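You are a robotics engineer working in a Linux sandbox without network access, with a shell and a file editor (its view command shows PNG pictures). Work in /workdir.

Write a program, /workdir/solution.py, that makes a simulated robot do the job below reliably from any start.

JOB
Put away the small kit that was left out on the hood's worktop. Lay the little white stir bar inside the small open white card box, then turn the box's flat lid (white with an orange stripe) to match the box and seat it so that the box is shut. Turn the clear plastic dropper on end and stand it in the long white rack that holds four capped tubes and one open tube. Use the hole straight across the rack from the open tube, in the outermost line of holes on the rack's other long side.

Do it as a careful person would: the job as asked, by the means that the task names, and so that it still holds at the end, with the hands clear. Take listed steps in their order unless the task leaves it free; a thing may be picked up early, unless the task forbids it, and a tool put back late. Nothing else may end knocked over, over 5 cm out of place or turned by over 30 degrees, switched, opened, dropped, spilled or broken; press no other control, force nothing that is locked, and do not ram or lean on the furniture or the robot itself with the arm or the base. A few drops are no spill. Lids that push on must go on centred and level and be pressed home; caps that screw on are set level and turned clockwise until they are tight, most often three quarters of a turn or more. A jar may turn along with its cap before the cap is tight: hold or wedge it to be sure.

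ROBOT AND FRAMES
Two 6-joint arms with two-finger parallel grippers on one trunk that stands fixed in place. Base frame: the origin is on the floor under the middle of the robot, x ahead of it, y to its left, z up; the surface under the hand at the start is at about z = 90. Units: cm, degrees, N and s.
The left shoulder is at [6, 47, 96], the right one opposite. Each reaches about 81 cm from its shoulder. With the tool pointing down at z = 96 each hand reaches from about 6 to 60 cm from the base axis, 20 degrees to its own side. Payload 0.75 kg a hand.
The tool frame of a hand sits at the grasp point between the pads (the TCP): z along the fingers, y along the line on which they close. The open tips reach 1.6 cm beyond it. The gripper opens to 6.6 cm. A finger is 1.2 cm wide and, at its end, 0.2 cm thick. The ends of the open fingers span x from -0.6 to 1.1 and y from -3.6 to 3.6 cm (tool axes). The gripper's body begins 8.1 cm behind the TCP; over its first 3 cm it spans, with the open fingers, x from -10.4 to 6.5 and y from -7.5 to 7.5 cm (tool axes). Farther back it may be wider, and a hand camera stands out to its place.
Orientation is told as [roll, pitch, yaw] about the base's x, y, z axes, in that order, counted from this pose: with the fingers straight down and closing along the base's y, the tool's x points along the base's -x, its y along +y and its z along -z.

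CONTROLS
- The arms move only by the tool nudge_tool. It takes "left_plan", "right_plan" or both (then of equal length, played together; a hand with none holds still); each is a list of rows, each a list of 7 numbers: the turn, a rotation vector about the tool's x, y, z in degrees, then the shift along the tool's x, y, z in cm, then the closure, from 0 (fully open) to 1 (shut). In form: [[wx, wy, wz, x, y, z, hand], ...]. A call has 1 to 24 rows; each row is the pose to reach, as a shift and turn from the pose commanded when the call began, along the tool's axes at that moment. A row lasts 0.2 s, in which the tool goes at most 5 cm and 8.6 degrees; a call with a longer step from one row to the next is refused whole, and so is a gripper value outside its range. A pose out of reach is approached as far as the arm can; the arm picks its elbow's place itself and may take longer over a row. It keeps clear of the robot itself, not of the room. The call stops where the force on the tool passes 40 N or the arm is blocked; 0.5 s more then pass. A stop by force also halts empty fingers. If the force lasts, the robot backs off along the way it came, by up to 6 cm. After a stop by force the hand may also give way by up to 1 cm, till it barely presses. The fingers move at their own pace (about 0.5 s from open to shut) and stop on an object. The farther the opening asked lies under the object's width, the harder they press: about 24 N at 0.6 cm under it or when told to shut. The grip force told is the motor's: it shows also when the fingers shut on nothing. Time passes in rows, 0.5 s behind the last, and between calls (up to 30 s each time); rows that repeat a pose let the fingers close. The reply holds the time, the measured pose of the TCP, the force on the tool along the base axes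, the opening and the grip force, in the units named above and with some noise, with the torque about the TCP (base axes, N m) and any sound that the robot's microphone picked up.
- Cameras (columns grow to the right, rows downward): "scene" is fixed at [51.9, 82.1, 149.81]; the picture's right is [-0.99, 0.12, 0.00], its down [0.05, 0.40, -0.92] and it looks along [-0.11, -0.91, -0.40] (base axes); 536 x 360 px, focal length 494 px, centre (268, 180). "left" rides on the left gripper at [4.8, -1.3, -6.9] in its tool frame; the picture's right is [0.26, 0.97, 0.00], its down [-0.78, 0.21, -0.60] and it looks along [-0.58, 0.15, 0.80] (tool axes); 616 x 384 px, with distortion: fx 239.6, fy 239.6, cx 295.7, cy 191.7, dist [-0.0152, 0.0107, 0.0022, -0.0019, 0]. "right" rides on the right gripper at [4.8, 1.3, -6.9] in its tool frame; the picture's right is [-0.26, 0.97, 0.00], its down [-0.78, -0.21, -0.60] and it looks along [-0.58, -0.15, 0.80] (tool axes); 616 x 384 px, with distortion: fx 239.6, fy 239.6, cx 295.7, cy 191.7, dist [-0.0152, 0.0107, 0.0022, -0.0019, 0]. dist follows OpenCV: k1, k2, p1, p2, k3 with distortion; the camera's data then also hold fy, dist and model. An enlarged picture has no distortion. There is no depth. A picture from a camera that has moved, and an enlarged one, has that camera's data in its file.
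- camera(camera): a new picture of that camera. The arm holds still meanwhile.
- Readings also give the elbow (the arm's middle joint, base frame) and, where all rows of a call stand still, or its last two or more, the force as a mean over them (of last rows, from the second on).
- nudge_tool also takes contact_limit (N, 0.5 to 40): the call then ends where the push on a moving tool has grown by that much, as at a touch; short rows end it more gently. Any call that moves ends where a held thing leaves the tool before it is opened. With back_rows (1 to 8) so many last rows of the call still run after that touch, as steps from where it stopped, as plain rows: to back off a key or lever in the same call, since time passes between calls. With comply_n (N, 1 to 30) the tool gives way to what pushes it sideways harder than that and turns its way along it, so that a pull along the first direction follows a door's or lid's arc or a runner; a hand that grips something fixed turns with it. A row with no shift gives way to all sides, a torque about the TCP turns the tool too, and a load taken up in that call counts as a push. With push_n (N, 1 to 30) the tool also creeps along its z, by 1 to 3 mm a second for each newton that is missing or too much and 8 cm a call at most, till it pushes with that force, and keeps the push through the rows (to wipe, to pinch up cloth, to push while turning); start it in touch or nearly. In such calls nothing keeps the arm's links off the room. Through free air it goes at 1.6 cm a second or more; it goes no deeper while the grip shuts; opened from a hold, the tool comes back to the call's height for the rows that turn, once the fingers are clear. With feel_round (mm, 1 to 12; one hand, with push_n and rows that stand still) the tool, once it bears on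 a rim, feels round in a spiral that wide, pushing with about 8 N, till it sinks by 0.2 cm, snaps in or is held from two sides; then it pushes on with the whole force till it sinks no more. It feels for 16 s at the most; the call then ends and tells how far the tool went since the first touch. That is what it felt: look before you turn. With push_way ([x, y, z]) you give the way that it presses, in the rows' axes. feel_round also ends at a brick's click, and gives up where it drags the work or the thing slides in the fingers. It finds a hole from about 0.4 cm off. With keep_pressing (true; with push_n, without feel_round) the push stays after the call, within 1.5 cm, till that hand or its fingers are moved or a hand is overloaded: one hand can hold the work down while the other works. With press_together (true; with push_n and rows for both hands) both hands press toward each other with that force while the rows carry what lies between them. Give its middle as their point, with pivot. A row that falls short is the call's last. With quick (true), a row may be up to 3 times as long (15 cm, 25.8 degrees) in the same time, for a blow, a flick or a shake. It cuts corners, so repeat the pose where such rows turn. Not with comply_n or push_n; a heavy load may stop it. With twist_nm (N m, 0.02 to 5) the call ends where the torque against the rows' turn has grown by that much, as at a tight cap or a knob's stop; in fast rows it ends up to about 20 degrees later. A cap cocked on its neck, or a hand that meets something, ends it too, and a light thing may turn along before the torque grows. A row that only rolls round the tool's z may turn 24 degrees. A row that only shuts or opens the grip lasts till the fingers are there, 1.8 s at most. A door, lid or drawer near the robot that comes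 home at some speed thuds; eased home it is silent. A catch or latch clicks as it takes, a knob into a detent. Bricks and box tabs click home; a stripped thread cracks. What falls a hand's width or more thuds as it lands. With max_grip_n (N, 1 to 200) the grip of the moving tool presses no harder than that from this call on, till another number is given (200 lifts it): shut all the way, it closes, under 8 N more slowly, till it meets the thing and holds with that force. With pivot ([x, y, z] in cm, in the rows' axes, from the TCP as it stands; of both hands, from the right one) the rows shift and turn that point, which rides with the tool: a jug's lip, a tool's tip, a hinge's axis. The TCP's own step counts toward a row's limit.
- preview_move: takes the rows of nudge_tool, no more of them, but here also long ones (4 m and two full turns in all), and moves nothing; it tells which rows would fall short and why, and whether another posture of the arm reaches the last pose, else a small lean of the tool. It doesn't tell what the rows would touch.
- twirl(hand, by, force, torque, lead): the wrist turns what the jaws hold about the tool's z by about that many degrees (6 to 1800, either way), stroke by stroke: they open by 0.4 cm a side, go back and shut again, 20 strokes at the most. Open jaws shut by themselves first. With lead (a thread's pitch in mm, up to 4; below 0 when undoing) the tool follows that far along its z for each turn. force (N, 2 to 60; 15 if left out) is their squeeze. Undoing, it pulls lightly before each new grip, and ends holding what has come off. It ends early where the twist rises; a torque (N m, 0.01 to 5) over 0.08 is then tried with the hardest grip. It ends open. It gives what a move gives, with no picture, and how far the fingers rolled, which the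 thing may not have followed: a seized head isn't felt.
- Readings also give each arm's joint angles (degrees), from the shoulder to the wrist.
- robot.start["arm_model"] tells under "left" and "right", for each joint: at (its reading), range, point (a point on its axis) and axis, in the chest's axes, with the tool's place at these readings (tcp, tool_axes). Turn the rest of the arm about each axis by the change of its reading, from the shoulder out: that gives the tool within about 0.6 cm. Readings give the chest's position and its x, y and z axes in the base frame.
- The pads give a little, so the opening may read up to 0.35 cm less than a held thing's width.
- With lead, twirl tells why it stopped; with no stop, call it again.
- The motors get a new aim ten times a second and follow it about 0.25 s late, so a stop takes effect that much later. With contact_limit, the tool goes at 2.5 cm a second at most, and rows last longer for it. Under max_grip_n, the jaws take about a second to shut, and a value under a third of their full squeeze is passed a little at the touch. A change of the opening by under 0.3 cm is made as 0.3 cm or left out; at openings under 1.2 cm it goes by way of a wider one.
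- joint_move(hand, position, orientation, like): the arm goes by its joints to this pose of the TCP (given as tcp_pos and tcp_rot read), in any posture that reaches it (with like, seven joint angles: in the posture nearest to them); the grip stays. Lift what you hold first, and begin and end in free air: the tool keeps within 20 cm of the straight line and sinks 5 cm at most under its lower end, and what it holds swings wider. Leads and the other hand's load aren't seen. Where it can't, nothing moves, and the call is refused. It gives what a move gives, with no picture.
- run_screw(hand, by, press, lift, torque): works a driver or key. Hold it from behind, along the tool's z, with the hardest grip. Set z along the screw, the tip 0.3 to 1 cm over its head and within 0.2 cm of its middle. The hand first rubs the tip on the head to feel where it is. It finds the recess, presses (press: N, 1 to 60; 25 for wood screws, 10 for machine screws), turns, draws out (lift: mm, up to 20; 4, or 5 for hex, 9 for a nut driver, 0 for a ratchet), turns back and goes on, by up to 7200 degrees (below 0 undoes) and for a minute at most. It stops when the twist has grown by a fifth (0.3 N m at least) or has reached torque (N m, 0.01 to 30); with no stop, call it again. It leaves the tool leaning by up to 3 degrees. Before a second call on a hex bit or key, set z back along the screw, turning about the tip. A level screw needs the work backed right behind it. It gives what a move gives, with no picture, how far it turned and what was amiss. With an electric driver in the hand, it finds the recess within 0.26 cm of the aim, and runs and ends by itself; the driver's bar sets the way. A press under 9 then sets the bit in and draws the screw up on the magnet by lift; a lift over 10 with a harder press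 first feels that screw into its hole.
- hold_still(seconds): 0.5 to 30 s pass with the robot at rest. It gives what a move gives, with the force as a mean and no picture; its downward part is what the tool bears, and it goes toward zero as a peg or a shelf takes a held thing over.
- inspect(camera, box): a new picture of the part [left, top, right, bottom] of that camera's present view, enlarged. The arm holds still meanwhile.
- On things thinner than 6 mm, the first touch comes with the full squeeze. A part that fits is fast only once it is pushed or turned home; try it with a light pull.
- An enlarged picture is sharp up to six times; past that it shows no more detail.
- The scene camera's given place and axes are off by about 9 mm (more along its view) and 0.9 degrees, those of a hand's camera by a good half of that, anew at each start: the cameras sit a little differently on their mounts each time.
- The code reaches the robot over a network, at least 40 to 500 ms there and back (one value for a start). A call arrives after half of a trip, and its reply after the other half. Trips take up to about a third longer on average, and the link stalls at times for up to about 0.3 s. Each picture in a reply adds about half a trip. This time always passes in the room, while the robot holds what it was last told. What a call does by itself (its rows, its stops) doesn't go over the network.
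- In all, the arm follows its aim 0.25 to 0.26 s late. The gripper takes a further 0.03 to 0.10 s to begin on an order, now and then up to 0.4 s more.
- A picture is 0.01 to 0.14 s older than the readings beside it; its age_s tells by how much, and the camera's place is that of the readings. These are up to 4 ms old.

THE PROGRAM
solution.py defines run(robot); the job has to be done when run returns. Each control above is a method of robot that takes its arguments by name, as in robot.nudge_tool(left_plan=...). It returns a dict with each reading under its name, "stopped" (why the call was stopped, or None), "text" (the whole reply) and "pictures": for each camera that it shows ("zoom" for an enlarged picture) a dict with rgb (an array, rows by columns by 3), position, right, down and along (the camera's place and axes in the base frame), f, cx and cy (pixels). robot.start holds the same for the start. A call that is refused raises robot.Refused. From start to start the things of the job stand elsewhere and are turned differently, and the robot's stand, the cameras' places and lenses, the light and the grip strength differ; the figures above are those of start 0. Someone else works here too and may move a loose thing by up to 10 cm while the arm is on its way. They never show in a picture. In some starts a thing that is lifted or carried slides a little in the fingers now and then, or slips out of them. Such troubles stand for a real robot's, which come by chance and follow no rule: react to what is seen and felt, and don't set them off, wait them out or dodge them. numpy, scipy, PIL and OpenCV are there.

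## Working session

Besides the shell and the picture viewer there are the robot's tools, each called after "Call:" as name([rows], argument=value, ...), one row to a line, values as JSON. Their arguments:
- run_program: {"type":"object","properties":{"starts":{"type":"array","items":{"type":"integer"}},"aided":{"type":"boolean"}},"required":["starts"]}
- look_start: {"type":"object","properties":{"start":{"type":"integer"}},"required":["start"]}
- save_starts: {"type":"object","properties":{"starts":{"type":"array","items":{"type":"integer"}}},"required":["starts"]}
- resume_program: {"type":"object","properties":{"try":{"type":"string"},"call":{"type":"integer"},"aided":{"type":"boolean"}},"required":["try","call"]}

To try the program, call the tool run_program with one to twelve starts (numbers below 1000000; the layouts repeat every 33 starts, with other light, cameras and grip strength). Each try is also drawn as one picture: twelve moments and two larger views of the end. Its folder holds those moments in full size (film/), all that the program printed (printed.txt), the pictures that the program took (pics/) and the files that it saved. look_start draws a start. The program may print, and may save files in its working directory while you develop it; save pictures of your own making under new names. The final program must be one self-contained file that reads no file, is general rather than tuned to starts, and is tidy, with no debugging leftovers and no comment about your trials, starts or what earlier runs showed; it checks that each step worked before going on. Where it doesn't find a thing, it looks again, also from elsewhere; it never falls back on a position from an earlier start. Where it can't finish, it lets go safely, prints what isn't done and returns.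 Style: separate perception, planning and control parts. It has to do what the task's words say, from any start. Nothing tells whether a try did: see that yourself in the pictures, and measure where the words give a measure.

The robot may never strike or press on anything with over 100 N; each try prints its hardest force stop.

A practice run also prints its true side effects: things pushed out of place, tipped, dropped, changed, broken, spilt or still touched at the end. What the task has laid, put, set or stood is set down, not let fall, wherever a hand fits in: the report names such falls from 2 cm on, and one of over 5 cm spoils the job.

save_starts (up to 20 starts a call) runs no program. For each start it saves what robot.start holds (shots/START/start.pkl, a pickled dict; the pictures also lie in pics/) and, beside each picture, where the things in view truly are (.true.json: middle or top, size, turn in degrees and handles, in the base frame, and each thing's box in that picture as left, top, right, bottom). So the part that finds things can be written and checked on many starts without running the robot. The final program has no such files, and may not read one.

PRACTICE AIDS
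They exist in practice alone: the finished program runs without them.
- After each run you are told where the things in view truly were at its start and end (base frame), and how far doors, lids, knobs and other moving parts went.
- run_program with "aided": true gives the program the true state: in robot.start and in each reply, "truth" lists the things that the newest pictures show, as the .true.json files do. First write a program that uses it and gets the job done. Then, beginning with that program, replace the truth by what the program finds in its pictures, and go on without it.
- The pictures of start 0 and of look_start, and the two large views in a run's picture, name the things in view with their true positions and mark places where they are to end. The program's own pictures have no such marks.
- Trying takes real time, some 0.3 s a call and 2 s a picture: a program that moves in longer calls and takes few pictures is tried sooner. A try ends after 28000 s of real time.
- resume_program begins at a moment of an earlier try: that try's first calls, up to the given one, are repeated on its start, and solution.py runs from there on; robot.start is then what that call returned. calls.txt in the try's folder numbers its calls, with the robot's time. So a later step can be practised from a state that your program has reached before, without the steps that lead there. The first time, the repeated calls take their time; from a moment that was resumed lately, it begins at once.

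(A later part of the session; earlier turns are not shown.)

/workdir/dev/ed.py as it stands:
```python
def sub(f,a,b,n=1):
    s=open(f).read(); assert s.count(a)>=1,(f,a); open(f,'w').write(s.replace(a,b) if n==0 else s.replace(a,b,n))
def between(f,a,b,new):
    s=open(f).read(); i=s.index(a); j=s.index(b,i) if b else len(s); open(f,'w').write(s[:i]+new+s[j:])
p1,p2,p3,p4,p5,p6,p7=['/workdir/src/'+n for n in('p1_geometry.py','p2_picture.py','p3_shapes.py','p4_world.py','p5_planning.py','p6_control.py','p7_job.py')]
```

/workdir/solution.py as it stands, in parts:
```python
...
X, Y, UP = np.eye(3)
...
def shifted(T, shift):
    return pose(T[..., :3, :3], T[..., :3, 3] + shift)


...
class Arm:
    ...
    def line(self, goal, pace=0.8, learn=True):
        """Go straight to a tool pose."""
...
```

```bash
cd /workdir; ls; wc -l src/*; cat src/p7_job.py
```

```text
dev
pics
runs
shots
solution.py
src
start0
tmp
    24 src/p0_head.py
   151 src/p1_geometry.py
   247 src/p2_picture.py
   545 src/p3_shapes.py
   289 src/p4_world.py
   477 src/p5_planning.py
   211 src/p6_control.py
   527 src/p7_job.py
  2471 total
# ----------------------------------------------------------------------------------------------
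# The job: looking, picking, placing and checking
# ----------------------------------------------------------------------------------------------

class Load(NamedTuple):
    """A thing in the fingers: its pose in the tool's frame, and the opening that it keeps."""
    shape: Shape
    pose: np.ndarray
    width: float

    def too_deep(self):
        """Whether the fingertips stand out so far under the lid that they would land on the box's rim."""
        tips = np.r_[finger(self.width, -1), finger(self.width, 1)]
        return self.shape is LID and apply(inverse(self.pose), tips)[:, 2].min() < -0.45


class Job:
    PATIENCE = 14

    def __init__(self, robot):
        self.pictures = {name: Picture(data) for name, data in robot.start["pictures"].items()}
        self.arms = {side: Arm(robot, self.first_estimate(robot.start, side)) for side in ("left", "right")}
        self.robot, self.looks, self.box_moves = robot, [], []
        self.misses = self.setbacks = self.rightings = 0
        self.arm = self.cameras = self.world = self.planner = self.load = None

    def first_estimate(self, start, side):
        picture = self.pictures[side]
        estimate = Estimate(Kinematics(start, side), inverse(read_pose(start, side)) @ picture.told,
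                            self.pictures["scene"].told)
        estimate.fingers = trace_fingers(picture, estimate.mount(), FULL_OPENING, search=True)
        estimate.solve()
        return estimate

    def find_hood(self):
        """Find the hood in the first pictures, or else with the arms drawn back out of the way."""
        hood = Hood.find(list(self.pictures.values()), 3.0)
        for fold in (HALF_FOLDED, FOLDED):
            if hood is None:
                for arm in self.arms.values():
                    arm.follow([[arm.joints[0], *fold, arm.joints[5]]])
                cameras = [Cameras(self.robot, arm.estimate) for arm in self.arms.values()]
                hood = Hood.find([cameras[0].scene()] + [camera.hand() for camera in cameras], 3.0)
        if hood is None:
            raise Missing("the hood's hotplate was not found")
        return hood

    def prepare(self):
        """Choose the arm that is nearer to the work, and fold the other one away."""
        for arm in self.arms.values():
            arm.synchronise()
        hood = self.find_hood()
        idle, busy = ("right", "left") if hood.area()[:, 1].mean() > 25 else ("left", "right")
        self.arm, self.world = self.arms[idle], World(self.arms[idle].estimate, hood)
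        self.fold()
        self.arm, self.world = self.arms[busy], World(self.arms[busy].estimate, hood)
        self.cameras = Cameras(self.robot, self.arm.estimate)
        self.planner = Planner(self.arm.kinematics, self.world)

    def survey(self):
        """Find all the things, and look at them closely enough to learn the arm's errors."""
        self.find(*self.world.missing)
        for shape in (RACK, RACK, DROPPER, LID, BOX):
            self.study(shape)

    # Moving

    def space(self, empty_opening=None, floor=Space.OVER_LOOSE_THINGS):
        arm, load, solids = self.arm, self.load, self.world.solids()
        if load is None:
            return Space(arm.kinematics, solids, floor, empty_opening or arm.opening)
        return Space(arm.kinematics, solids, floor, arm.opening, apply(load.pose, load.shape.cloud()))

    def travel(self, posture):
        if not np.isfinite(posture).all():
            raise Trouble("a place is out of reach")
        space, here = self.space(), self.arm.joints
        low = space.low_route(here, posture) if self.load else None
        way = space.route(here, posture) if low is None else low
        if way is None:
            raise Trouble("no free way was found")
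        print("travel", "low" if low is not None else len(way))  # dbg
        self.arm.follow(way[1:], pace=1.8 if self.load else 2.5, corners=low is None)

    def go(self, tool):
        self.travel(self.arm.kinematics.solve(tool))

    def fold(self):
        waist, *_, roll = self.arm.joints
        self.travel(np.array([waist, *FOLDED, np.clip(roll, -90, 90)]))

    # Looking

    def lens(self):
        """The hand camera as it sits on the tool."""
        lens = copy.copy(self.pictures[self.arm.side])
        lens.pose, lens.free = self.arm.estimate.mount(), np.ones_like(lens.free)
        return lens

    def unloaded(self, picture):
        """The picture without the part that shows the load."""
        if self.load is None:
            return picture
        return picture.without([solid.cloud(1.2) for solid in
                                self.load.shape.solids(self.arm.tool @ self.load.pose)])

    def observe(self, shape):
        """Update the world from where the hand is, and tell whether the thing was seen."""
        picture = self.cameras.hand()
        seen = self.world.follow(self.unloaded(picture))
        if shape in self.world.stays:
            enlarged = self.cameras.closer(picture, apply(self.world.pose(shape), shape.corners()))
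            seen += self.world.follow(self.unloaded(enlarged), [shape]) if enlarged else []
        return shape in seen

    def face(self, points, distance):
        """Bring the hand camera to a fresh view of the points."""
        posture = plan_look(self.space(FULL_OPENING), self.lens(), points, self.arm.joints, distance,
                            self.looks[-6:])
        self.looks.append(posture)
        self.travel(posture)
        if self.load is None:
            self.arm.grip(FULL_OPENING)

    def study(self, shape):
        self.find(shape)
        self.face(apply(self.world.pose(shape), shape.corners()), 20.0 if shape is RACK else 17.0)
        return self.observe(shape)

    def scan(self, patches, distance):
        """Look at these patches of the worktop, and take up missing things that show there."""
        world, pictures = self.world, []
        for points in patches:
            self.face(points, distance)
            picture = self.cameras.hand()
            enlarged = picture.glared(points) and self.cameras.closer(picture, points)
            pictures.append(self.unloaded(enlarged or picture))
            world.follow(pictures[-1])
        world.search(pictures, [LID, RACK, BOX])
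        if world.hood.doubt:
            aimed = [world.estimate.aim(picture) for picture in pictures]
            world.hood = Hood.find(aimed, 0.0, world.hood.pose) or world.hood
        world.search(pictures)

    def find(self, *needed):
        """Look for missing things near their last places, then all over, until the needed are found."""
        world = self.world
        for shape in list(world.missing):
            if shape in world.last_seen and shape in world.missing:
                around = apply(world.last_seen.pop(shape), grid([-6, 0, 6], [-6, 0, 6], [0]))
                self.scan([around, around], 20.0)
        for _ in range(3):
            if set(needed) & set(world.missing):
                self.scan(world.hood.patches(with_rack=RACK in world.missing), 24.0)
        for shape in set(needed) & set(world.missing):
            raise Missing(f"the {shape.name} was not found")

    def confirm(self, shape):
        """Measure the thing from here or from a better place; it is missing if it does not even show."""
        world = self.world
        world.showing.clear()
        for look in (self.observe, self.study):
            if shape in world.missing or look(shape):
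                return
        if shape in world.stays and shape not in world.showing:
            world.lose(shape, world.pose(shape))

    def box_is_filled(self):
        for _ in range(2):
            if self.study(BOX):
                box, picture = self.world.pose(BOX), self.cameras.hand()
                if BOX.holds_bar(self.cameras.closer(picture, apply(box, BOX.corners())) or picture, box):
                    return True
        return False

    def dropper_in_rack(self):
        """The dropper's pose in its hole, as seen from both sides; or else it counts as missing."""
        world, pictures = self.world, []
        self.find(RACK)
        world.planted = [Solid(pose(None, world.hole(RACK.size[2])), (0, 0, 10.5), (0.5, 5.5), 0.5)]
        self.arm.grip(FULL_OPENING)
        if self.rightings:
            self.study(RACK)
        mouth = world.hole(RACK.size[2])
        for side in (-1, 1):
            self.travel(plan_profile(self.space(), mouth, side, self.arm.joints))
            pictures.append(self.cameras.hand())
        standing = DROPPER.standing(pictures, mouth, RACK.size[2] - RACK.FLOOR)
        if standing is not None:
            world.remove(DROPPER)
        elif DROPPER not in world.missing:
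            world.lose(DROPPER, pose(None, mouth))
        return standing

    def watch_load(self, just_lifted=False):
        """Check that the load is still held, and measure how it sits in the fingers."""
        shape, held, width = self.load
        if self.arm.opening < 0.5 * width:
            raise Trouble(f"the {shape.name} has left the fingers")
        if shape is LID or (shape is DROPPER and just_lifted):
            picture = self.cameras.hand()
            picture.pose = self.arm.estimate.mount()
            measure = trace_held_lid if shape is LID else trace_held_dropper
            self.load = Load(shape, measure(picture, held), width)

    # Picking and placing

    def near_to_pick(self, shape, place):
        """Bring the fingers over the thing, with a last look at it, and return the grip to use."""
        arm, world = self.arm, self.world
        for _ in range(5):
            self.find(shape, place.host)
            lying, (_, grip) = world.pose(shape), self.planner.transfer(shape, place, arm.joints)
            layout = world.layout(shape, BOX)
            if grip is None or world.askew(shape):
                for doubted in world.layout(shape, place.host):
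                    self.study(doubted)
                raise Trouble(f"no grip takes the {shape.name} to its place")
            back = -APPROACH * downward(lying @ grip)
            arm.grip(FULL_OPENING if shape in (LID, BOX) else 4.0)
            self.travel(plan_hover(self.space(), self.lens(), apply(lying, shape.corners()),
                                   shifted(lying @ grip, back), arm.tool))
            for watched in [shape] if world.aboard(LID) else layout:
                self.confirm(watched)
            if world.still(layout):
                arm.grip(GRASPS[shape].opening)
                self.go(shifted(world.pose(shape) @ grip, back))
                self.observe(shape)
                if world.still(layout):
                    return grip
        raise Trouble(f"the {shape.name} could not be seen from close by")

    def pick(self, shape, place):
        """Take the thing with a grip that suits its place; tell whether it lay on the box."""
        self.misses += 1
        arm, world, grasp, grip = self.arm, self.world, GRASPS[shape], self.near_to_pick(shape, place)
        lying, aboard = world.pose(shape), world.aboard(shape)
        goal, way = lying @ grip, downward(lying @ grip)
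        for height in (1.8, 0.7) if grasp.on_worktop else (1.8, 0.0):
            self.lower(shifted(goal, -height * way), TIPS)
        height = arm.touch(goal, way, lowest=0.1 if aboard else -1.0) if grasp.on_worktop else 0.0
        print("touch", height, arm.miss(goal))  # dbg
        if height > 0.6:
            raise Trouble(f"the fingers met something above the {shape.name}")
        if aboard:
            arm.relax()
        self.pinch(shape, shifted(lying, 0.0 if aboard else height * UP), grip)
        arm.line(shifted(goal, -(1.2 if aboard else grasp.lift) * way), learn=False)
        self.watch_load(just_lifted=True)
        return aboard

    def pinch(self, shape, lying, grip):
        """Shut the fingers on the thing, and make sure that they have it."""
        arm, world, grasp = self.arm, self.world, GRASPS[shape]
        world.handled.add(shape)
        arm.grip(0.0, grasp.force)
        print("width", arm.opening)  # dbg
        if arm.opening > grasp.widths[1]:
            arm.relax()
            arm.grip(0.0)
            print("Width again", arm.opening)  # dbg
        if not grasp.widths[0] < arm.opening < grasp.widths[1]:
            arm.grip(grasp.opening)
            world.lose(shape, lying)
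            raise Trouble(f"the fingers missed the {shape.name}")
        self.load = Load(shape, centred(inverse(arm.tool) @ lying, apply(grip, TIPS)), arm.opening)
        self.misses = 0
        world.remove(shape)

    def right_dropper(self, leaning, place):
        """Take the dropper by its stem where it leans in its hole, and turn it upright."""
        arm, world = self.arm, self.world
        found = self.planner.regrip(leaning, arm.joints)
        if found is None:
            raise Trouble("no grip rights the leaning dropper")
        leaning, grip = found
        arm.grip(3.0)
        self.go(shifted(leaning @ grip, place.retreat(leaning @ grip)))
        arm.settle(leaning @ grip)
        self.pinch(DROPPER, leaning, grip)
        world.planted = []
        arm.line(shifted(self.aim_load(place, arm.tool), 0.6 * UP), pace=0.3, learn=False)

    def lower(self, goal, point):
        """Go down to a tool pose through what should be free air."""
        self.arm.line(goal, learn=False)
        if self.arm.miss(goal, point)[2] < -0.7:
            raise Trouble("the hand was held up on its way down")
        self.arm.settle(goal, point=point)

    def aim_load(self, place, keep=None):
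        _, goal = self.planner.placing(self.load.shape, place, inverse(self.load.pose), self.arm.joints, keep)
        if goal is None:
            raise Trouble(f"the {self.load.shape.name} cannot be brought to its place as it is held")
        return goal

    def near_to_place(self, place):
        """Carry the load over its place, with a last look at both, and return the tool's goal."""
        world, host = self.world, place.host
        if host is None:
            self.go(shifted(self.aim_load(place), place.rise * UP))
            self.watch_load()
            return self.aim_load(place, self.arm.tool)
        for _ in range(5):
            self.find(host)
            goal, layout = self.aim_load(place), world.layout(host)
            self.travel(plan_hover(self.space(), self.lens(), place.landmarks(world),
                                   shifted(goal, place.rise * UP), self.arm.tool))
            self.watch_load()
            self.confirm(host)
            if world.still(layout):
                goal = self.aim_load(place, goal)
                self.go(shifted(goal, place.rise * UP))
                self.watch_load()
                self.observe(host)
                if world.still(layout):
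                    return self.aim_load(place, goal)
        raise Trouble(f"the {host.name} keeps moving")

    def set_down(self, place, there=False):
        """Carry the load to its place, unless it is there, and lower it; the pose at which it bears."""
        arm = self.arm
        goal = self.aim_load(place, arm.tool) if there else self.near_to_place(place)
        point = apply(self.load.pose, self.load.shape.lead)
        for height in place.steps[-1:] if there else place.steps:
            self.lower(shifted(goal, height * UP), point)
        print("above", arm.miss(goal, point))  # dbg
        height = arm.touch(goal, -UP, point) if place.bears else 0.0
        print("touch", height, arm.miss(goal, point))  # dbg
        return shifted(goal, height * UP)

    def nestle(self, place, seated):
        """Lift the dropper's tip, lay its stem against the hole's corner, and set the tip down again."""
        arm, tip = self.arm, apply(self.load.pose, DROPPER.lead)
        arm.settle(shifted(seated, 0.6 * UP), point=tip)
        seated = shifted(seated, place.corner(self.world))
        arm.line(shifted(seated, 0.6 * UP), pace=0.2, learn=False)
        print("nestled", arm.miss(seated, tip))  # dbg
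        return shifted(seated, arm.touch(seated, -UP, tip) * UP)

    def let_go(self, place, seated):
        """Open the fingers gently and back off."""
        arm, (shape, held, width) = self.arm, self.load
        for opening in (width + 0.4, width + place.release):
            arm.grip(opening)
        self.load, resting = None, place.resting(self.world, seated @ held)
        if resting is not None:
            self.world.put(shape, resting)
        arm.line(shifted(arm.tool, place.retreat(arm.tool)), learn=False)

    def put(self, place):
        seated = self.set_down(place)
        if place.bears:
            self.arm.relax()
        self.let_go(place, seated)

    def press_home(self, seated):
        """Press the lid down on the box; it snaps as it takes hold."""
        arm = self.arm
        arm.line(shifted(seated, -1.4 * UP), pace=0.3, learn=False)
        print("pressed", arm.miss(seated, self.load.pose[:3, 3]), arm.snapped)  # dbg
        arm.relax()
        if not arm.snapped:
            raise Trouble("the lid has not snapped home")

    def lay_down(self):
        """Put the load on a part of the worktop close by that is free as far as is known."""
        shape, here = self.load.shape, levelled(self.arm.tool @ self.load.pose)
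        self.world.wary = False
        try:
            spots, costs = self.planner.free_spots(shape)
            if self.planner.gap(shape, here) > 0.3:
                spots, costs = np.r_[spots, [here]], np.r_[costs, 0.0]
            self.put(OnTable(shape, spots, costs + abs(difference(spots, here)) @ [0.2, 0.2, 0, 0, 0, 0.02]))
        finally:
            self.world.wary = True

    def recover(self):
        """Get back into free air after a trouble, and keep a load only if it is worth another try."""
        arm, load = self.arm, self.load
        if load and load.shape is LID and arm.snapped:
            return
        if load and arm.opening < 0.5 * load.width:
            self.world.lose(load.shape, arm.tool @ load.pose)
            self.load = load = None
        room = self.space(floor=0.0).clearance(arm.joints[None])[0]
        arm.rise(7.0 if load and load.shape is DROPPER and room < 0.3 else np.clip(4 - room, 0, 3.5))
        self.setbacks = self.setbacks + 1 if load else 0
        if load:
            self.watch_load()
            if load.shape in (BOX, DROPPER) or self.load.too_deep() or self.setbacks > 2:
                self.lay_down()

    # The three steps

    def make_room(self, steps):
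        """Shift the box a little if it lies too awkwardly for the steps to come."""
        world = self.world
        self.find(BOX, *(shape for shape, _ in steps))
        if world.askew(LID) or world.aboard(LID):
            return
        before = world.pose(BOX)
        home = displaced(before, -sum(self.box_moves, np.zeros(6)))
        place = self.planner.box_shift(home, steps, self.arm.joints) if len(self.box_moves) < 3 else None
        if place:
            self.box_moves.append(np.zeros(6))
            self.pick(BOX, place)
            self.put(place)
            self.study(BOX)
            self.box_moves[-1] = difference(world.pose(BOX), before)

    def free_lid(self):
        """Draw the lid to a better spot if it leans on something or is hard to get at."""
        arm, world = self.arm, self.world
        awkward = (world.askew(LID) or self.misses > 1
                   or self.planner.transfer(LID, OnBox(), arm.joints)[0] > 12 or FORCE_DRAG())
        drag = self.planner.lid_drag(arm.joints) if awkward else None
        if drag is not None:
            print("Drag", drag[1][:3, 3] - drag[0][:3, 3])  # dbg
            (start, end), lying, self.misses = drag, world.pose(LID), 0
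            arm.grip(0.0, GRASPS[LID].force)
            self.go(shifted(start, APPROACH * UP))
            world.handled.add(LID)
            world.lose(LID, shifted(lying, (end - start)[:3, 3] / 2))
            self.lower(shifted(start, 0.8 * UP), TIPS)
            arm.touch(start, -UP)
            arm.wipe(start, end, 0.5 + tilt(lying) / 80)
            print("wiped", arm.miss(end))  # dbg
            arm.rise(APPROACH)

    def lay_bar(self):
        world = self.world
        if self.load is None:
            if BAR in world.handled and BAR in world.missing and self.box_is_filled():
                return world.remove(BAR)
            self.make_room([(BAR, InBox()), (LID, OnBox())])
            self.pick(BAR, InBox())
        self.put(InBox())
        if not self.box_is_filled():
            world.lose(BAR, self.arm.tool)
            raise Trouble("the stir bar is not in the box")

    def seat_lid(self):
        arm, world, place, there = self.arm, self.world, OnBox(), False
        if self.load is None and not arm.snapped:
            self.find(LID, BOX)
            if not world.aboard(LID):
                self.free_lid()
            self.make_room([(LID, place)])
            there = self.pick(LID, place)
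            if self.load.too_deep():
                raise Trouble("the lid sits too deep in the fingers")
        if not arm.snapped:
            self.press_home(self.set_down(place, there))
        if self.load:
            self.let_go(place, arm.tool)
        world.remove(BOX)

    def fetch_dropper(self, place):
        """Take the dropper, after laying it down anew if no good grip takes it straight to its place."""
        self.find(DROPPER, RACK)
        self.world.planted = []
        cost, _ = self.planner.transfer(DROPPER, place, self.arm.joints)
        stopover = self.planner.stopover(DROPPER, place, self.arm.joints) if cost > 4 else None
        if stopover and self.planner.transfer(DROPPER, stopover, self.arm.joints)[0] + 1 < cost:
            self.pick(DROPPER, stopover)
            self.put(stopover)
        self.pick(DROPPER, place)

    def stand_dropper(self):
        world, place, leaning = self.world, InRack(), None
        if self.load is None and DROPPER in world.handled and DROPPER not in world.stays:
            leaning = self.dropper_in_rack()
            if DROPPER.upright(leaning):
                return
        if leaning is not None:
            self.rightings += 1
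            if self.rightings > 5:
                return print("The dropper stands in its hole, but it leans.")
            self.right_dropper(leaning, place)
            if self.rightings == 3:
                raise Trouble("the dropper keeps leaning, and is to be laid down and taken afresh")
        elif self.load is None:
            self.fetch_dropper(place)
        self.let_go(place, self.nestle(place, self.set_down(place, there=leaning is not None)))
        if not DROPPER.upright(self.dropper_in_rack()):
            raise Trouble("the dropper does not stand upright in its hole")

    def withdraw(self):
        """Put down what is still held, and take the arm out of the way."""
        if self.load:
            self.lay_down()
        self.fold()

    def attempt(self, step):
        """Do a step, and try again after a trouble or a degenerate fit, while there is patience left."""
        patience = self.PATIENCE
        while True:
            try:
                if patience < self.PATIENCE and self.arm:
                    self.recover()
                return step()
            except (Trouble, ValueError) as trouble:
                patience -= self.PATIENCE / 2 if isinstance(trouble, Missing) else 1
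                if patience <= 0:
                    raise Trouble(trouble) from trouble
                print(f"Trying again: {trouble}.")


def run(robot):
    job = Job(robot)
    steps = [("laying the stir bar in the box", job.lay_bar),
             ("shutting the box with its lid", job.seat_lid),
             ("standing the dropper in the rack", job.stand_dropper)]
    try:
        job.attempt(job.prepare)
        job.attempt(job.survey)
        while steps:
            job.attempt(steps[0][1])
            del steps[0]
    except Trouble as trouble:
        print(f"Giving up, as {trouble}. Not done: {', '.join(name for name, _ in steps)}.")
    try:
        if job.arm:
            job.attempt(job.withdraw)
    except Trouble as trouble:
        print(f"The arm could not be taken out of the way, as {trouble}.")
```

```bash
cd /workdir; cat src/p0_head.py src/p6_control.py; cat dev/build.py
```

```text
"""Put a small kit away: the stir bar into its box, the lid onto the box, the dropper into the rack.

Perception finds the things by their shapes and colours, and from the same sightings learns how far the
arm and its camera are from where they are read. Planning picks looks, grips and free ways among what is
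known. Control moves the soft arm against its friction. The job ties these together, checks each step,
and tries again where something has slipped, moved or come out wrong.
"""

import copy
import re
from typing import NamedTuple

import cv2
import numpy as np
from scipy.sparse.csgraph import dijkstra
from scipy.spatial.transform import Rotation


class Trouble(Exception):
    """A step did not go as planned."""


class Missing(Trouble):
    """A thing was not found, though it was looked for all over."""
# ----------------------------------------------------------------------------------------------
# Control: making a soft arm with friction go where it is meant to
# ----------------------------------------------------------------------------------------------

def read_pose(reading, side):
    rotation = Rotation.from_euler("xyz", reading[side + "_tcp_rot"], degrees=True).as_matrix()
    return pose(rotation @ DOWN, reading[side + "_tcp_pos"])


def fell_short(reading):
    """Whether a row was out of reach by more than a trifle."""
    gaps = re.findall(r"short by ([\d.]+) cm and ([\d.]+) degrees", reading["text"])
    return "out of reach" in reading["text"] and (
        not gaps or any(float(cm) > 0.5 or float(degrees) > 5 for cm, degrees in gaps))


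class Friction:
    """Learns how far each joint's command must lead it: a middle, plus or minus a dead band."""

    def __init__(self, kinematics):
        self.kinematics = kinematics
        self.state = np.array([0, -0.9, 0.2, 0, -0.2, 0] + [0.15, 1.1, 0.45, 0.3, 0.35, 0.25])
        self.doubt = np.diag(np.array([0.2, 0.5, 0.4, 0.3, 0.3, 0.3]
                                      + [0.1, 0.4, 0.2, 0.15, 0.15, 0.15]) ** 2)

    def lead(self, ways):
        return self.state[:6] + ways * self.state[6:]

    def learn(self, command, before, after, ways):
        moved = after - before
        self.doubt[:6, :6] += np.diag((0.04 + 0.004 * np.minimum(abs(moved), 40)) ** 2)
        surprise = command - after - self.lead(ways)
        told = (ways != 0) & ((moved * ways > 0.3) | (surprise * ways > 0))
        here = self.kinematics.forward(after)
        slope = difference(self.kinematics.forward(after + 0.01 * np.eye(6)), here).T / 0.01
        jitter = np.linalg.pinv(slope) * [0.07, 0.07, 0.07, 0.1, 0.1, 0.1]
        noise = (jitter @ jitter.T + 0.01 * np.eye(6))[np.ix_(told, told)]
        model = np.c_[np.eye(6), np.diag(ways)][told]
        gain = self.doubt @ model.T @ np.linalg.inv(model @ self.doubt @ model.T + noise)
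        self.state = self.state + gain @ np.clip(surprise[told], -1.5, 1.5)
        self.doubt = self.doubt - gain @ model @ self.doubt


class Arm:
    """One arm, moved in true joint angles and true poses as far as the estimate knows them."""

    def __init__(self, robot, estimate):
        self.robot, self.estimate, self.kinematics = robot, estimate, estimate.kinematics
        self.side = self.kinematics.side
        self.friction = Friction(self.kinematics)
        self.reading = robot.start
        self.closure, self.snapped = 0.0, False
        self.command = read_pose(self.reading, self.side)

    @property
    def read(self):
        told = self.kinematics.joints(self.reading)
        solved = self.kinematics.solve(read_pose(self.reading, self.side), flip=told[4] < 0)
        return solved if (abs(solved - told) < 1.5).all() else told

    @property
    def joints(self):
        return self.estimate.true_joints(self.read)

    @property
    def tool(self):
        return self.kinematics.forward(self.joints)

    @property
    def opening(self):
        return self.reading[self.side + "_width"]

    def call(self, control, **arguments):
        """Use one of the robot's controls; Trouble if it is refused or stops short."""
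        try:
            self.reading = getattr(self.robot, control)(**arguments)
        except self.robot.Refused as refusal:
            raise Trouble(f"a move was refused ({refusal})") from refusal
        self.snapped |= "snap" in str(self.reading.get("heard"))
        if self.reading["stopped"] or fell_short(self.reading):
            self.command = self.kinematics.forward(self.read + self.friction.lead(0))
            raise Trouble(f"a move was cut short ({self.reading['stopped'] or 'out of reach'})")

    def synchronise(self):
        """Command the pose that holds the arm where it is, so that the command is known."""
        self.command = self.kinematics.forward(self.read + self.friction.lead(0))
        angles = Rotation.from_matrix(self.command[:3, :3] @ DOWN).as_euler("xyz", degrees=True)
        self.call("joint_move", hand=self.side, position=self.command[:3, 3].tolist(),
                  orientation=angles.tolist(), like=list(self.reading[self.side + "_joint angles"]))

    def send(self, poses, **options):
        """Play commanded tool poses as rows."""
        for first in range(0, len(poses), 24):
            part = poses[first:first + 24]
            steps = difference(inverse(self.command) @ part, np.eye(4))
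            rows = np.c_[steps[:, 3:], steps[:, :3], np.full(len(part), self.closure)].tolist()
            self.call("nudge_tool", **{self.side + "_plan": rows}, **options)
            self.command = part[-1]

    def follow(self, way, pace=2.5, learn=True, corners=True):
        """Go through these postures, about `pace` cm to a row, leading each joint's friction."""
        before = last = self.read
        ways, postures = np.zeros(6), []
        for goal in self.estimate.read_joints(np.asarray(way)):
            step = difference(*self.kinematics.forward([goal, last]))
            length = max(np.linalg.norm(step[:3]), 0.4 * np.linalg.norm(step[3:]),
                         0.5 * abs(goal - last) @ SWING)
            ways = np.where(abs(goal - last) > 0.08, np.sign(goal - last), 0.0)
            postures += postures[-1:] if corners else []
            postures += list(np.linspace(last, goal, 2 + int(length / pace))[1:]
                             + self.friction.lead(ways))
            last = goal
        poses = [self.command]
        for goal in self.kinematics.forward(postures + postures[-1:]):
            step = difference(goal, poses[-1])
            count = 1 + int(max(np.linalg.norm(step[:3]) / 4.5, np.linalg.norm(step[3:]) / 8))
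            poses += list(displaced(poses[-1], np.arange(1, count + 1)[:, None] / count * step))
        self.send(np.array(poses[1:]))
        if learn:
            self.friction.learn(postures[-1], before, self.read, ways)

    def line(self, goal, pace=0.8, learn=True):
        """Go straight to a tool pose."""
        step = difference(goal, self.tool)
        count = 1 + int(max(np.linalg.norm(step[:3]) / 2.5, np.linalg.norm(step[3:]) / 6))
        way = self.kinematics.solve(
            displaced(self.tool, np.arange(1, count + 1)[:, None] / count * step))
        if not np.isfinite(way).all() or abs(way[0] - self.joints).max() > 45:
            raise Trouble("a straight move is out of reach")
        self.follow(way, pace, learn, corners=False)

    def wipe(self, start, end, depth):
        """Slide from one tool pose to another, pressing down as if to go `depth` deeper."""
        step = difference(end, start)
        way = displaced(start, np.linspace(0, step, 2 + int(np.linalg.norm(step[:3]) / 2)))
        self.follow(self.kinematics.solve(shifted(way, -depth * UP)), 0.5, learn=False, corners=False)

    def miss(self, goal, point=TIPS):
        """How far a point of the tool is from its place in the goal pose, and the turn left."""
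        return np.r_[apply(goal, point) - apply(self.tool, point), difference(goal, self.tool)[3:]]

    def settle(self, goal, within=0.08, point=TIPS, tries=5):
        """Go to a pose and correct until the point is there, above all sideways."""
        for _ in range(tries):
            self.line(goal)
            miss = self.miss(goal, point)
            if np.linalg.norm(miss[:3] * [1, 1, 0.3]) < within and np.linalg.norm(miss[3:]) < 1.0:
                return

    def touch(self, goal, way, point=TIPS, lowest=-1.0):
        """Creep along `way` until something bears or the `lowest` height over the goal; the height."""
        height = np.inf
        for depth in np.arange(-0.25, 1.0, 0.25):
            self.line(shifted(goal, depth * way), pace=0.4, learn=False)
            before, height = height, -self.miss(goal, point)[2]
            if height < lowest or (depth > 0 and before - height < 0.08):
                break
        return height

    def rise(self, height):
        """Go straight up, or as near to that as the arm reaches, and take up a known command there."""
        for way in (UP, unit(UP - self.tool[:3, 2]), -self.tool[:3, 2]):
            if np.isfinite(self.kinematics.solve(shifted(self.tool, 1.3 * height * way))).all():
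                self.line(shifted(self.tool, height * way), learn=False)
                break
        self.synchronise()

    def relax(self):
        """Stop pressing, without moving."""
        self.line(self.tool, learn=False)

    def grip(self, opening, force=None):
        """Move the fingers and wait for them."""
        closure = float(np.clip(1 - opening / FULL_OPENING, 0, 1))
        if closure or self.closure:
            self.closure = closure
            self.send(np.repeat(self.command[None], 5, axis=0), **({"max_grip_n": force} if force else {}))


class Cameras:
    """The pictures of one arm's hand camera and of the scene camera."""

    def __init__(self, robot, estimate):
        self.robot, self.estimate, self.side = robot, estimate, estimate.kinematics.side

    def hand(self):
        picture = Picture(self.robot.camera(camera=self.side)["pictures"][self.side])
        picture.view = View(self.estimate.kinematics.solve(picture.told @ inverse(self.estimate.told_mount)))
        return self.estimate.aim(picture)

    def scene(self):
        picture = Picture(self.robot.camera(camera="scene")["pictures"]["scene"])
        picture.view = self.estimate.scene
        return self.estimate.aim(picture)

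    def closer(self, picture, points, pad=14):
        """An enlarged picture of the part that shows these points; None if that gains little.

        It gets its own exposure, so it also helps against glare.
        """
        pixels, size = picture.project(points), np.array([picture.width, picture.height])
        low, high = np.clip([pixels.min(0) - pad, pixels.max(0) + pad], 0, size)
        half = size / 2 * max(1 / 6, *((high - low) / size))
        if half[0] > size[0] * (0.45 if picture.glared(points) else 0.33) or (high <= low).any():
            return None
        middle = np.clip((low + high) / 2, half, size - half)
        reply = self.robot.inspect(camera="scene" if picture.view.joints is None else self.side,
                                   box=[int(v) for v in np.r_[middle - half, middle + half]])
        enlarged = Picture(reply["pictures"]["zoom"])
        enlarged.view = picture.view
        return self.estimate.aim(enlarged)
import glob,sys
parts=[open(f).read().strip('\n') for f in sorted(glob.glob('/workdir/src/p*.py'))]
s='\n\n\n'.join(parts)+'\n'
if 'final' in sys.argv:
    s=''.join(l for l in s.splitlines(True) if not l.rstrip().endswith('# dbg')).replace(' or FORCE_DRAG()','')
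else: s+='\n\n'+open('/workdir/dev/tail.py').read()+'def FORCE_DRAG(): return False\n'
for a in sys.argv[1:]:
    if a.endswith('.py'): s+=open('/workdir/dev/'+a).read()
    if '=' in a: s+=a+'\n'
open('/workdir/solution.py','w').write(s); compile(s,'solution.py','exec'); print(len(s.splitlines()),'lines')
```

```bash
cd /workdir; ls runs | tail -30; grep -h "pressed" runs/04[0-4]*/printed.txt runs/04[0-4]*/trace.txt 2>/dev/null | head -50
```

```text
040_start55
040_start56
040_start59
041_start50
041_start51
041_start52
041_start55
041_start56
041_start59
042_start51
042_start55
042_start62
043_start63
043_start64
043_start65
043_start66
043_start67
043_start68
043_start69
043_start70
043_start71
043_start72
043_start73
043_start74
044_start75
044_start76
044_start77
044_start78
044_start79
044_start80
[125] pressed [-0.19 -0.28  0.25 -1.07  0.68  0.05] True
[120] pressed [-0.36 -0.25  0.14 -0.92  1.48 -0.12] True
[128] pressed [-0.27 -0.16  0.18 -1.07  1.04 -0.31] True
[121] pressed [-0.23 -0.16  0.33 -0.74  0.91  0.06] True
[118] pressed [-0.26 -0.1   0.47 -0.63  1.12 -0.07] True
[161] pressed [-0.18 -0.33  0.01 -1.43  1.14 -0.18] True
[124] pressed [-0.15 -0.14  0.14 -1.1   0.99 -0.02] True
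[122] pressed [-0.17 -0.22  0.15 -1.14  1.02 -0.17] True
[127] pressed [-0.23 -0.16  0.18 -0.61  1.31 -0.15] True
[159] pressed [-0.13 -0.13  0.49 -0.6   0.73  0.14] True
[144] pressed [-0.18 -0.23  0.15 -1.12  1.01 -0.16] True
[159] pressed [-0.23 -0.03  0.17 -0.48  1.01  0.  ] True
[133] pressed [-0.18 -0.35  0.14 -1.84  0.83  0.44] True
[184] pressed [-0.16 -0.24  0.14 -0.9   1.03 -0.02] True
[128] pressed [-0.23 -0.23  0.27 -1.01  0.95  0.18] True
[119] pressed [-0.06 -0.2   0.05 -1.23  0.98 -0.08] True
[282] pressed [-0.06 -0.24  0.27 -1.28  0.71 -0.1 ] True
[120] pressed [-0.31  0.09  0.55  0.64  1.28 -0.06] True
[145] pressed [-0.17 -0.06  0.25 -0.79  1.11 -0.16] True
[148] pressed [-0.23 -0.17  0.23 -0.86  1.29 -0.06] True
[130] pressed [-0.18 -0.17  0.4  -1.32  0.99 -0.08] True
[153] pressed [-0.2  -0.07  0.22 -0.78  0.94  0.  ] True
[121] pressed [-0.22 -0.28  0.24 -1.27  0.86 -0.02] True
[121] pressed [-0.18 -0.25  0.24 -1.52  0.5   0.44] True
[119] pressed [-0.13 -0.12  0.09 -1.09  0.93 -0.1 ] True
[138] pressed [-0.31 -0.32  0.16 -1.17  0.81  0.03] True
[162] pressed [-0.24 -0.3   0.1  -0.87  1.23 -0.47] True
[176] pressed [-0.17 -0.14  0.36 -0.53  1.18 -0.04] True
[264] pressed [-0.22 -0.26  0.15 -1.18  0.83  0.13] True
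[195] pressed [-0.2  -0.28  0.32 -1.16  0.83 -0.02] True
[203] pressed [-0.29 -0.24  0.05 -1.23  1.27 -0.32] True
[212] pressed [-0.08 -0.25  0.15 -1.27  0.58  0.08] False
[230] pressed [-0.15 -0.35  0.13 -1.3   0.6   0.23] True
[185] pressed [ 0.01 -0.27  0.28 -1.47 -0.15  0.13] True
```

```bash
cd /workdir; cat > /tmp/e.py <<'EOF'
import sys; sys.path.insert(0,'/workdir/dev')
from ed import *
sub(p7,'''        """Press the lid down on the box; it snaps as it takes hold."""
        arm = self.arm
        arm.line(shifted(seated, -1.4 * UP), pace=0.3, learn=False)
''','''        """Press the lid down on the box, harder if need be; it snaps as it takes hold."""
        arm = self.arm
        for depth in (1.4, 2.0):
            if not arm.snapped:
                arm.line(shifted(seated, -depth * UP), pace=0.3, learn=False)
''')
EOF
python /tmp/e.py; python dev/build.py final; grep -n "dbg\|FORCE_DRAG\|pickle\|open(" solution.py; python -m pyflakes solution.py 2>/dev/null; cp -r src tmp/src_045; cp solution.py tmp/solution_045.py; grep -n "def press_home" -A 10 solution.py
```

```text
2473 lines
2304:    def press_home(self, seated):
2305-        """Press the lid down on the box, harder if need be; it snaps as it takes hold."""
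2306-        arm = self.arm
2307-        for depth in (1.4, 2.0):
2308-            if not arm.snapped:
2309-                arm.line(shifted(seated, -depth * UP), pace=0.3, learn=False)
2310-        arm.relax()
2311-        if not arm.snapped:
2312-            raise Trouble("the lid has not snapped home")
2313-
2314-    def lay_down(self):
```

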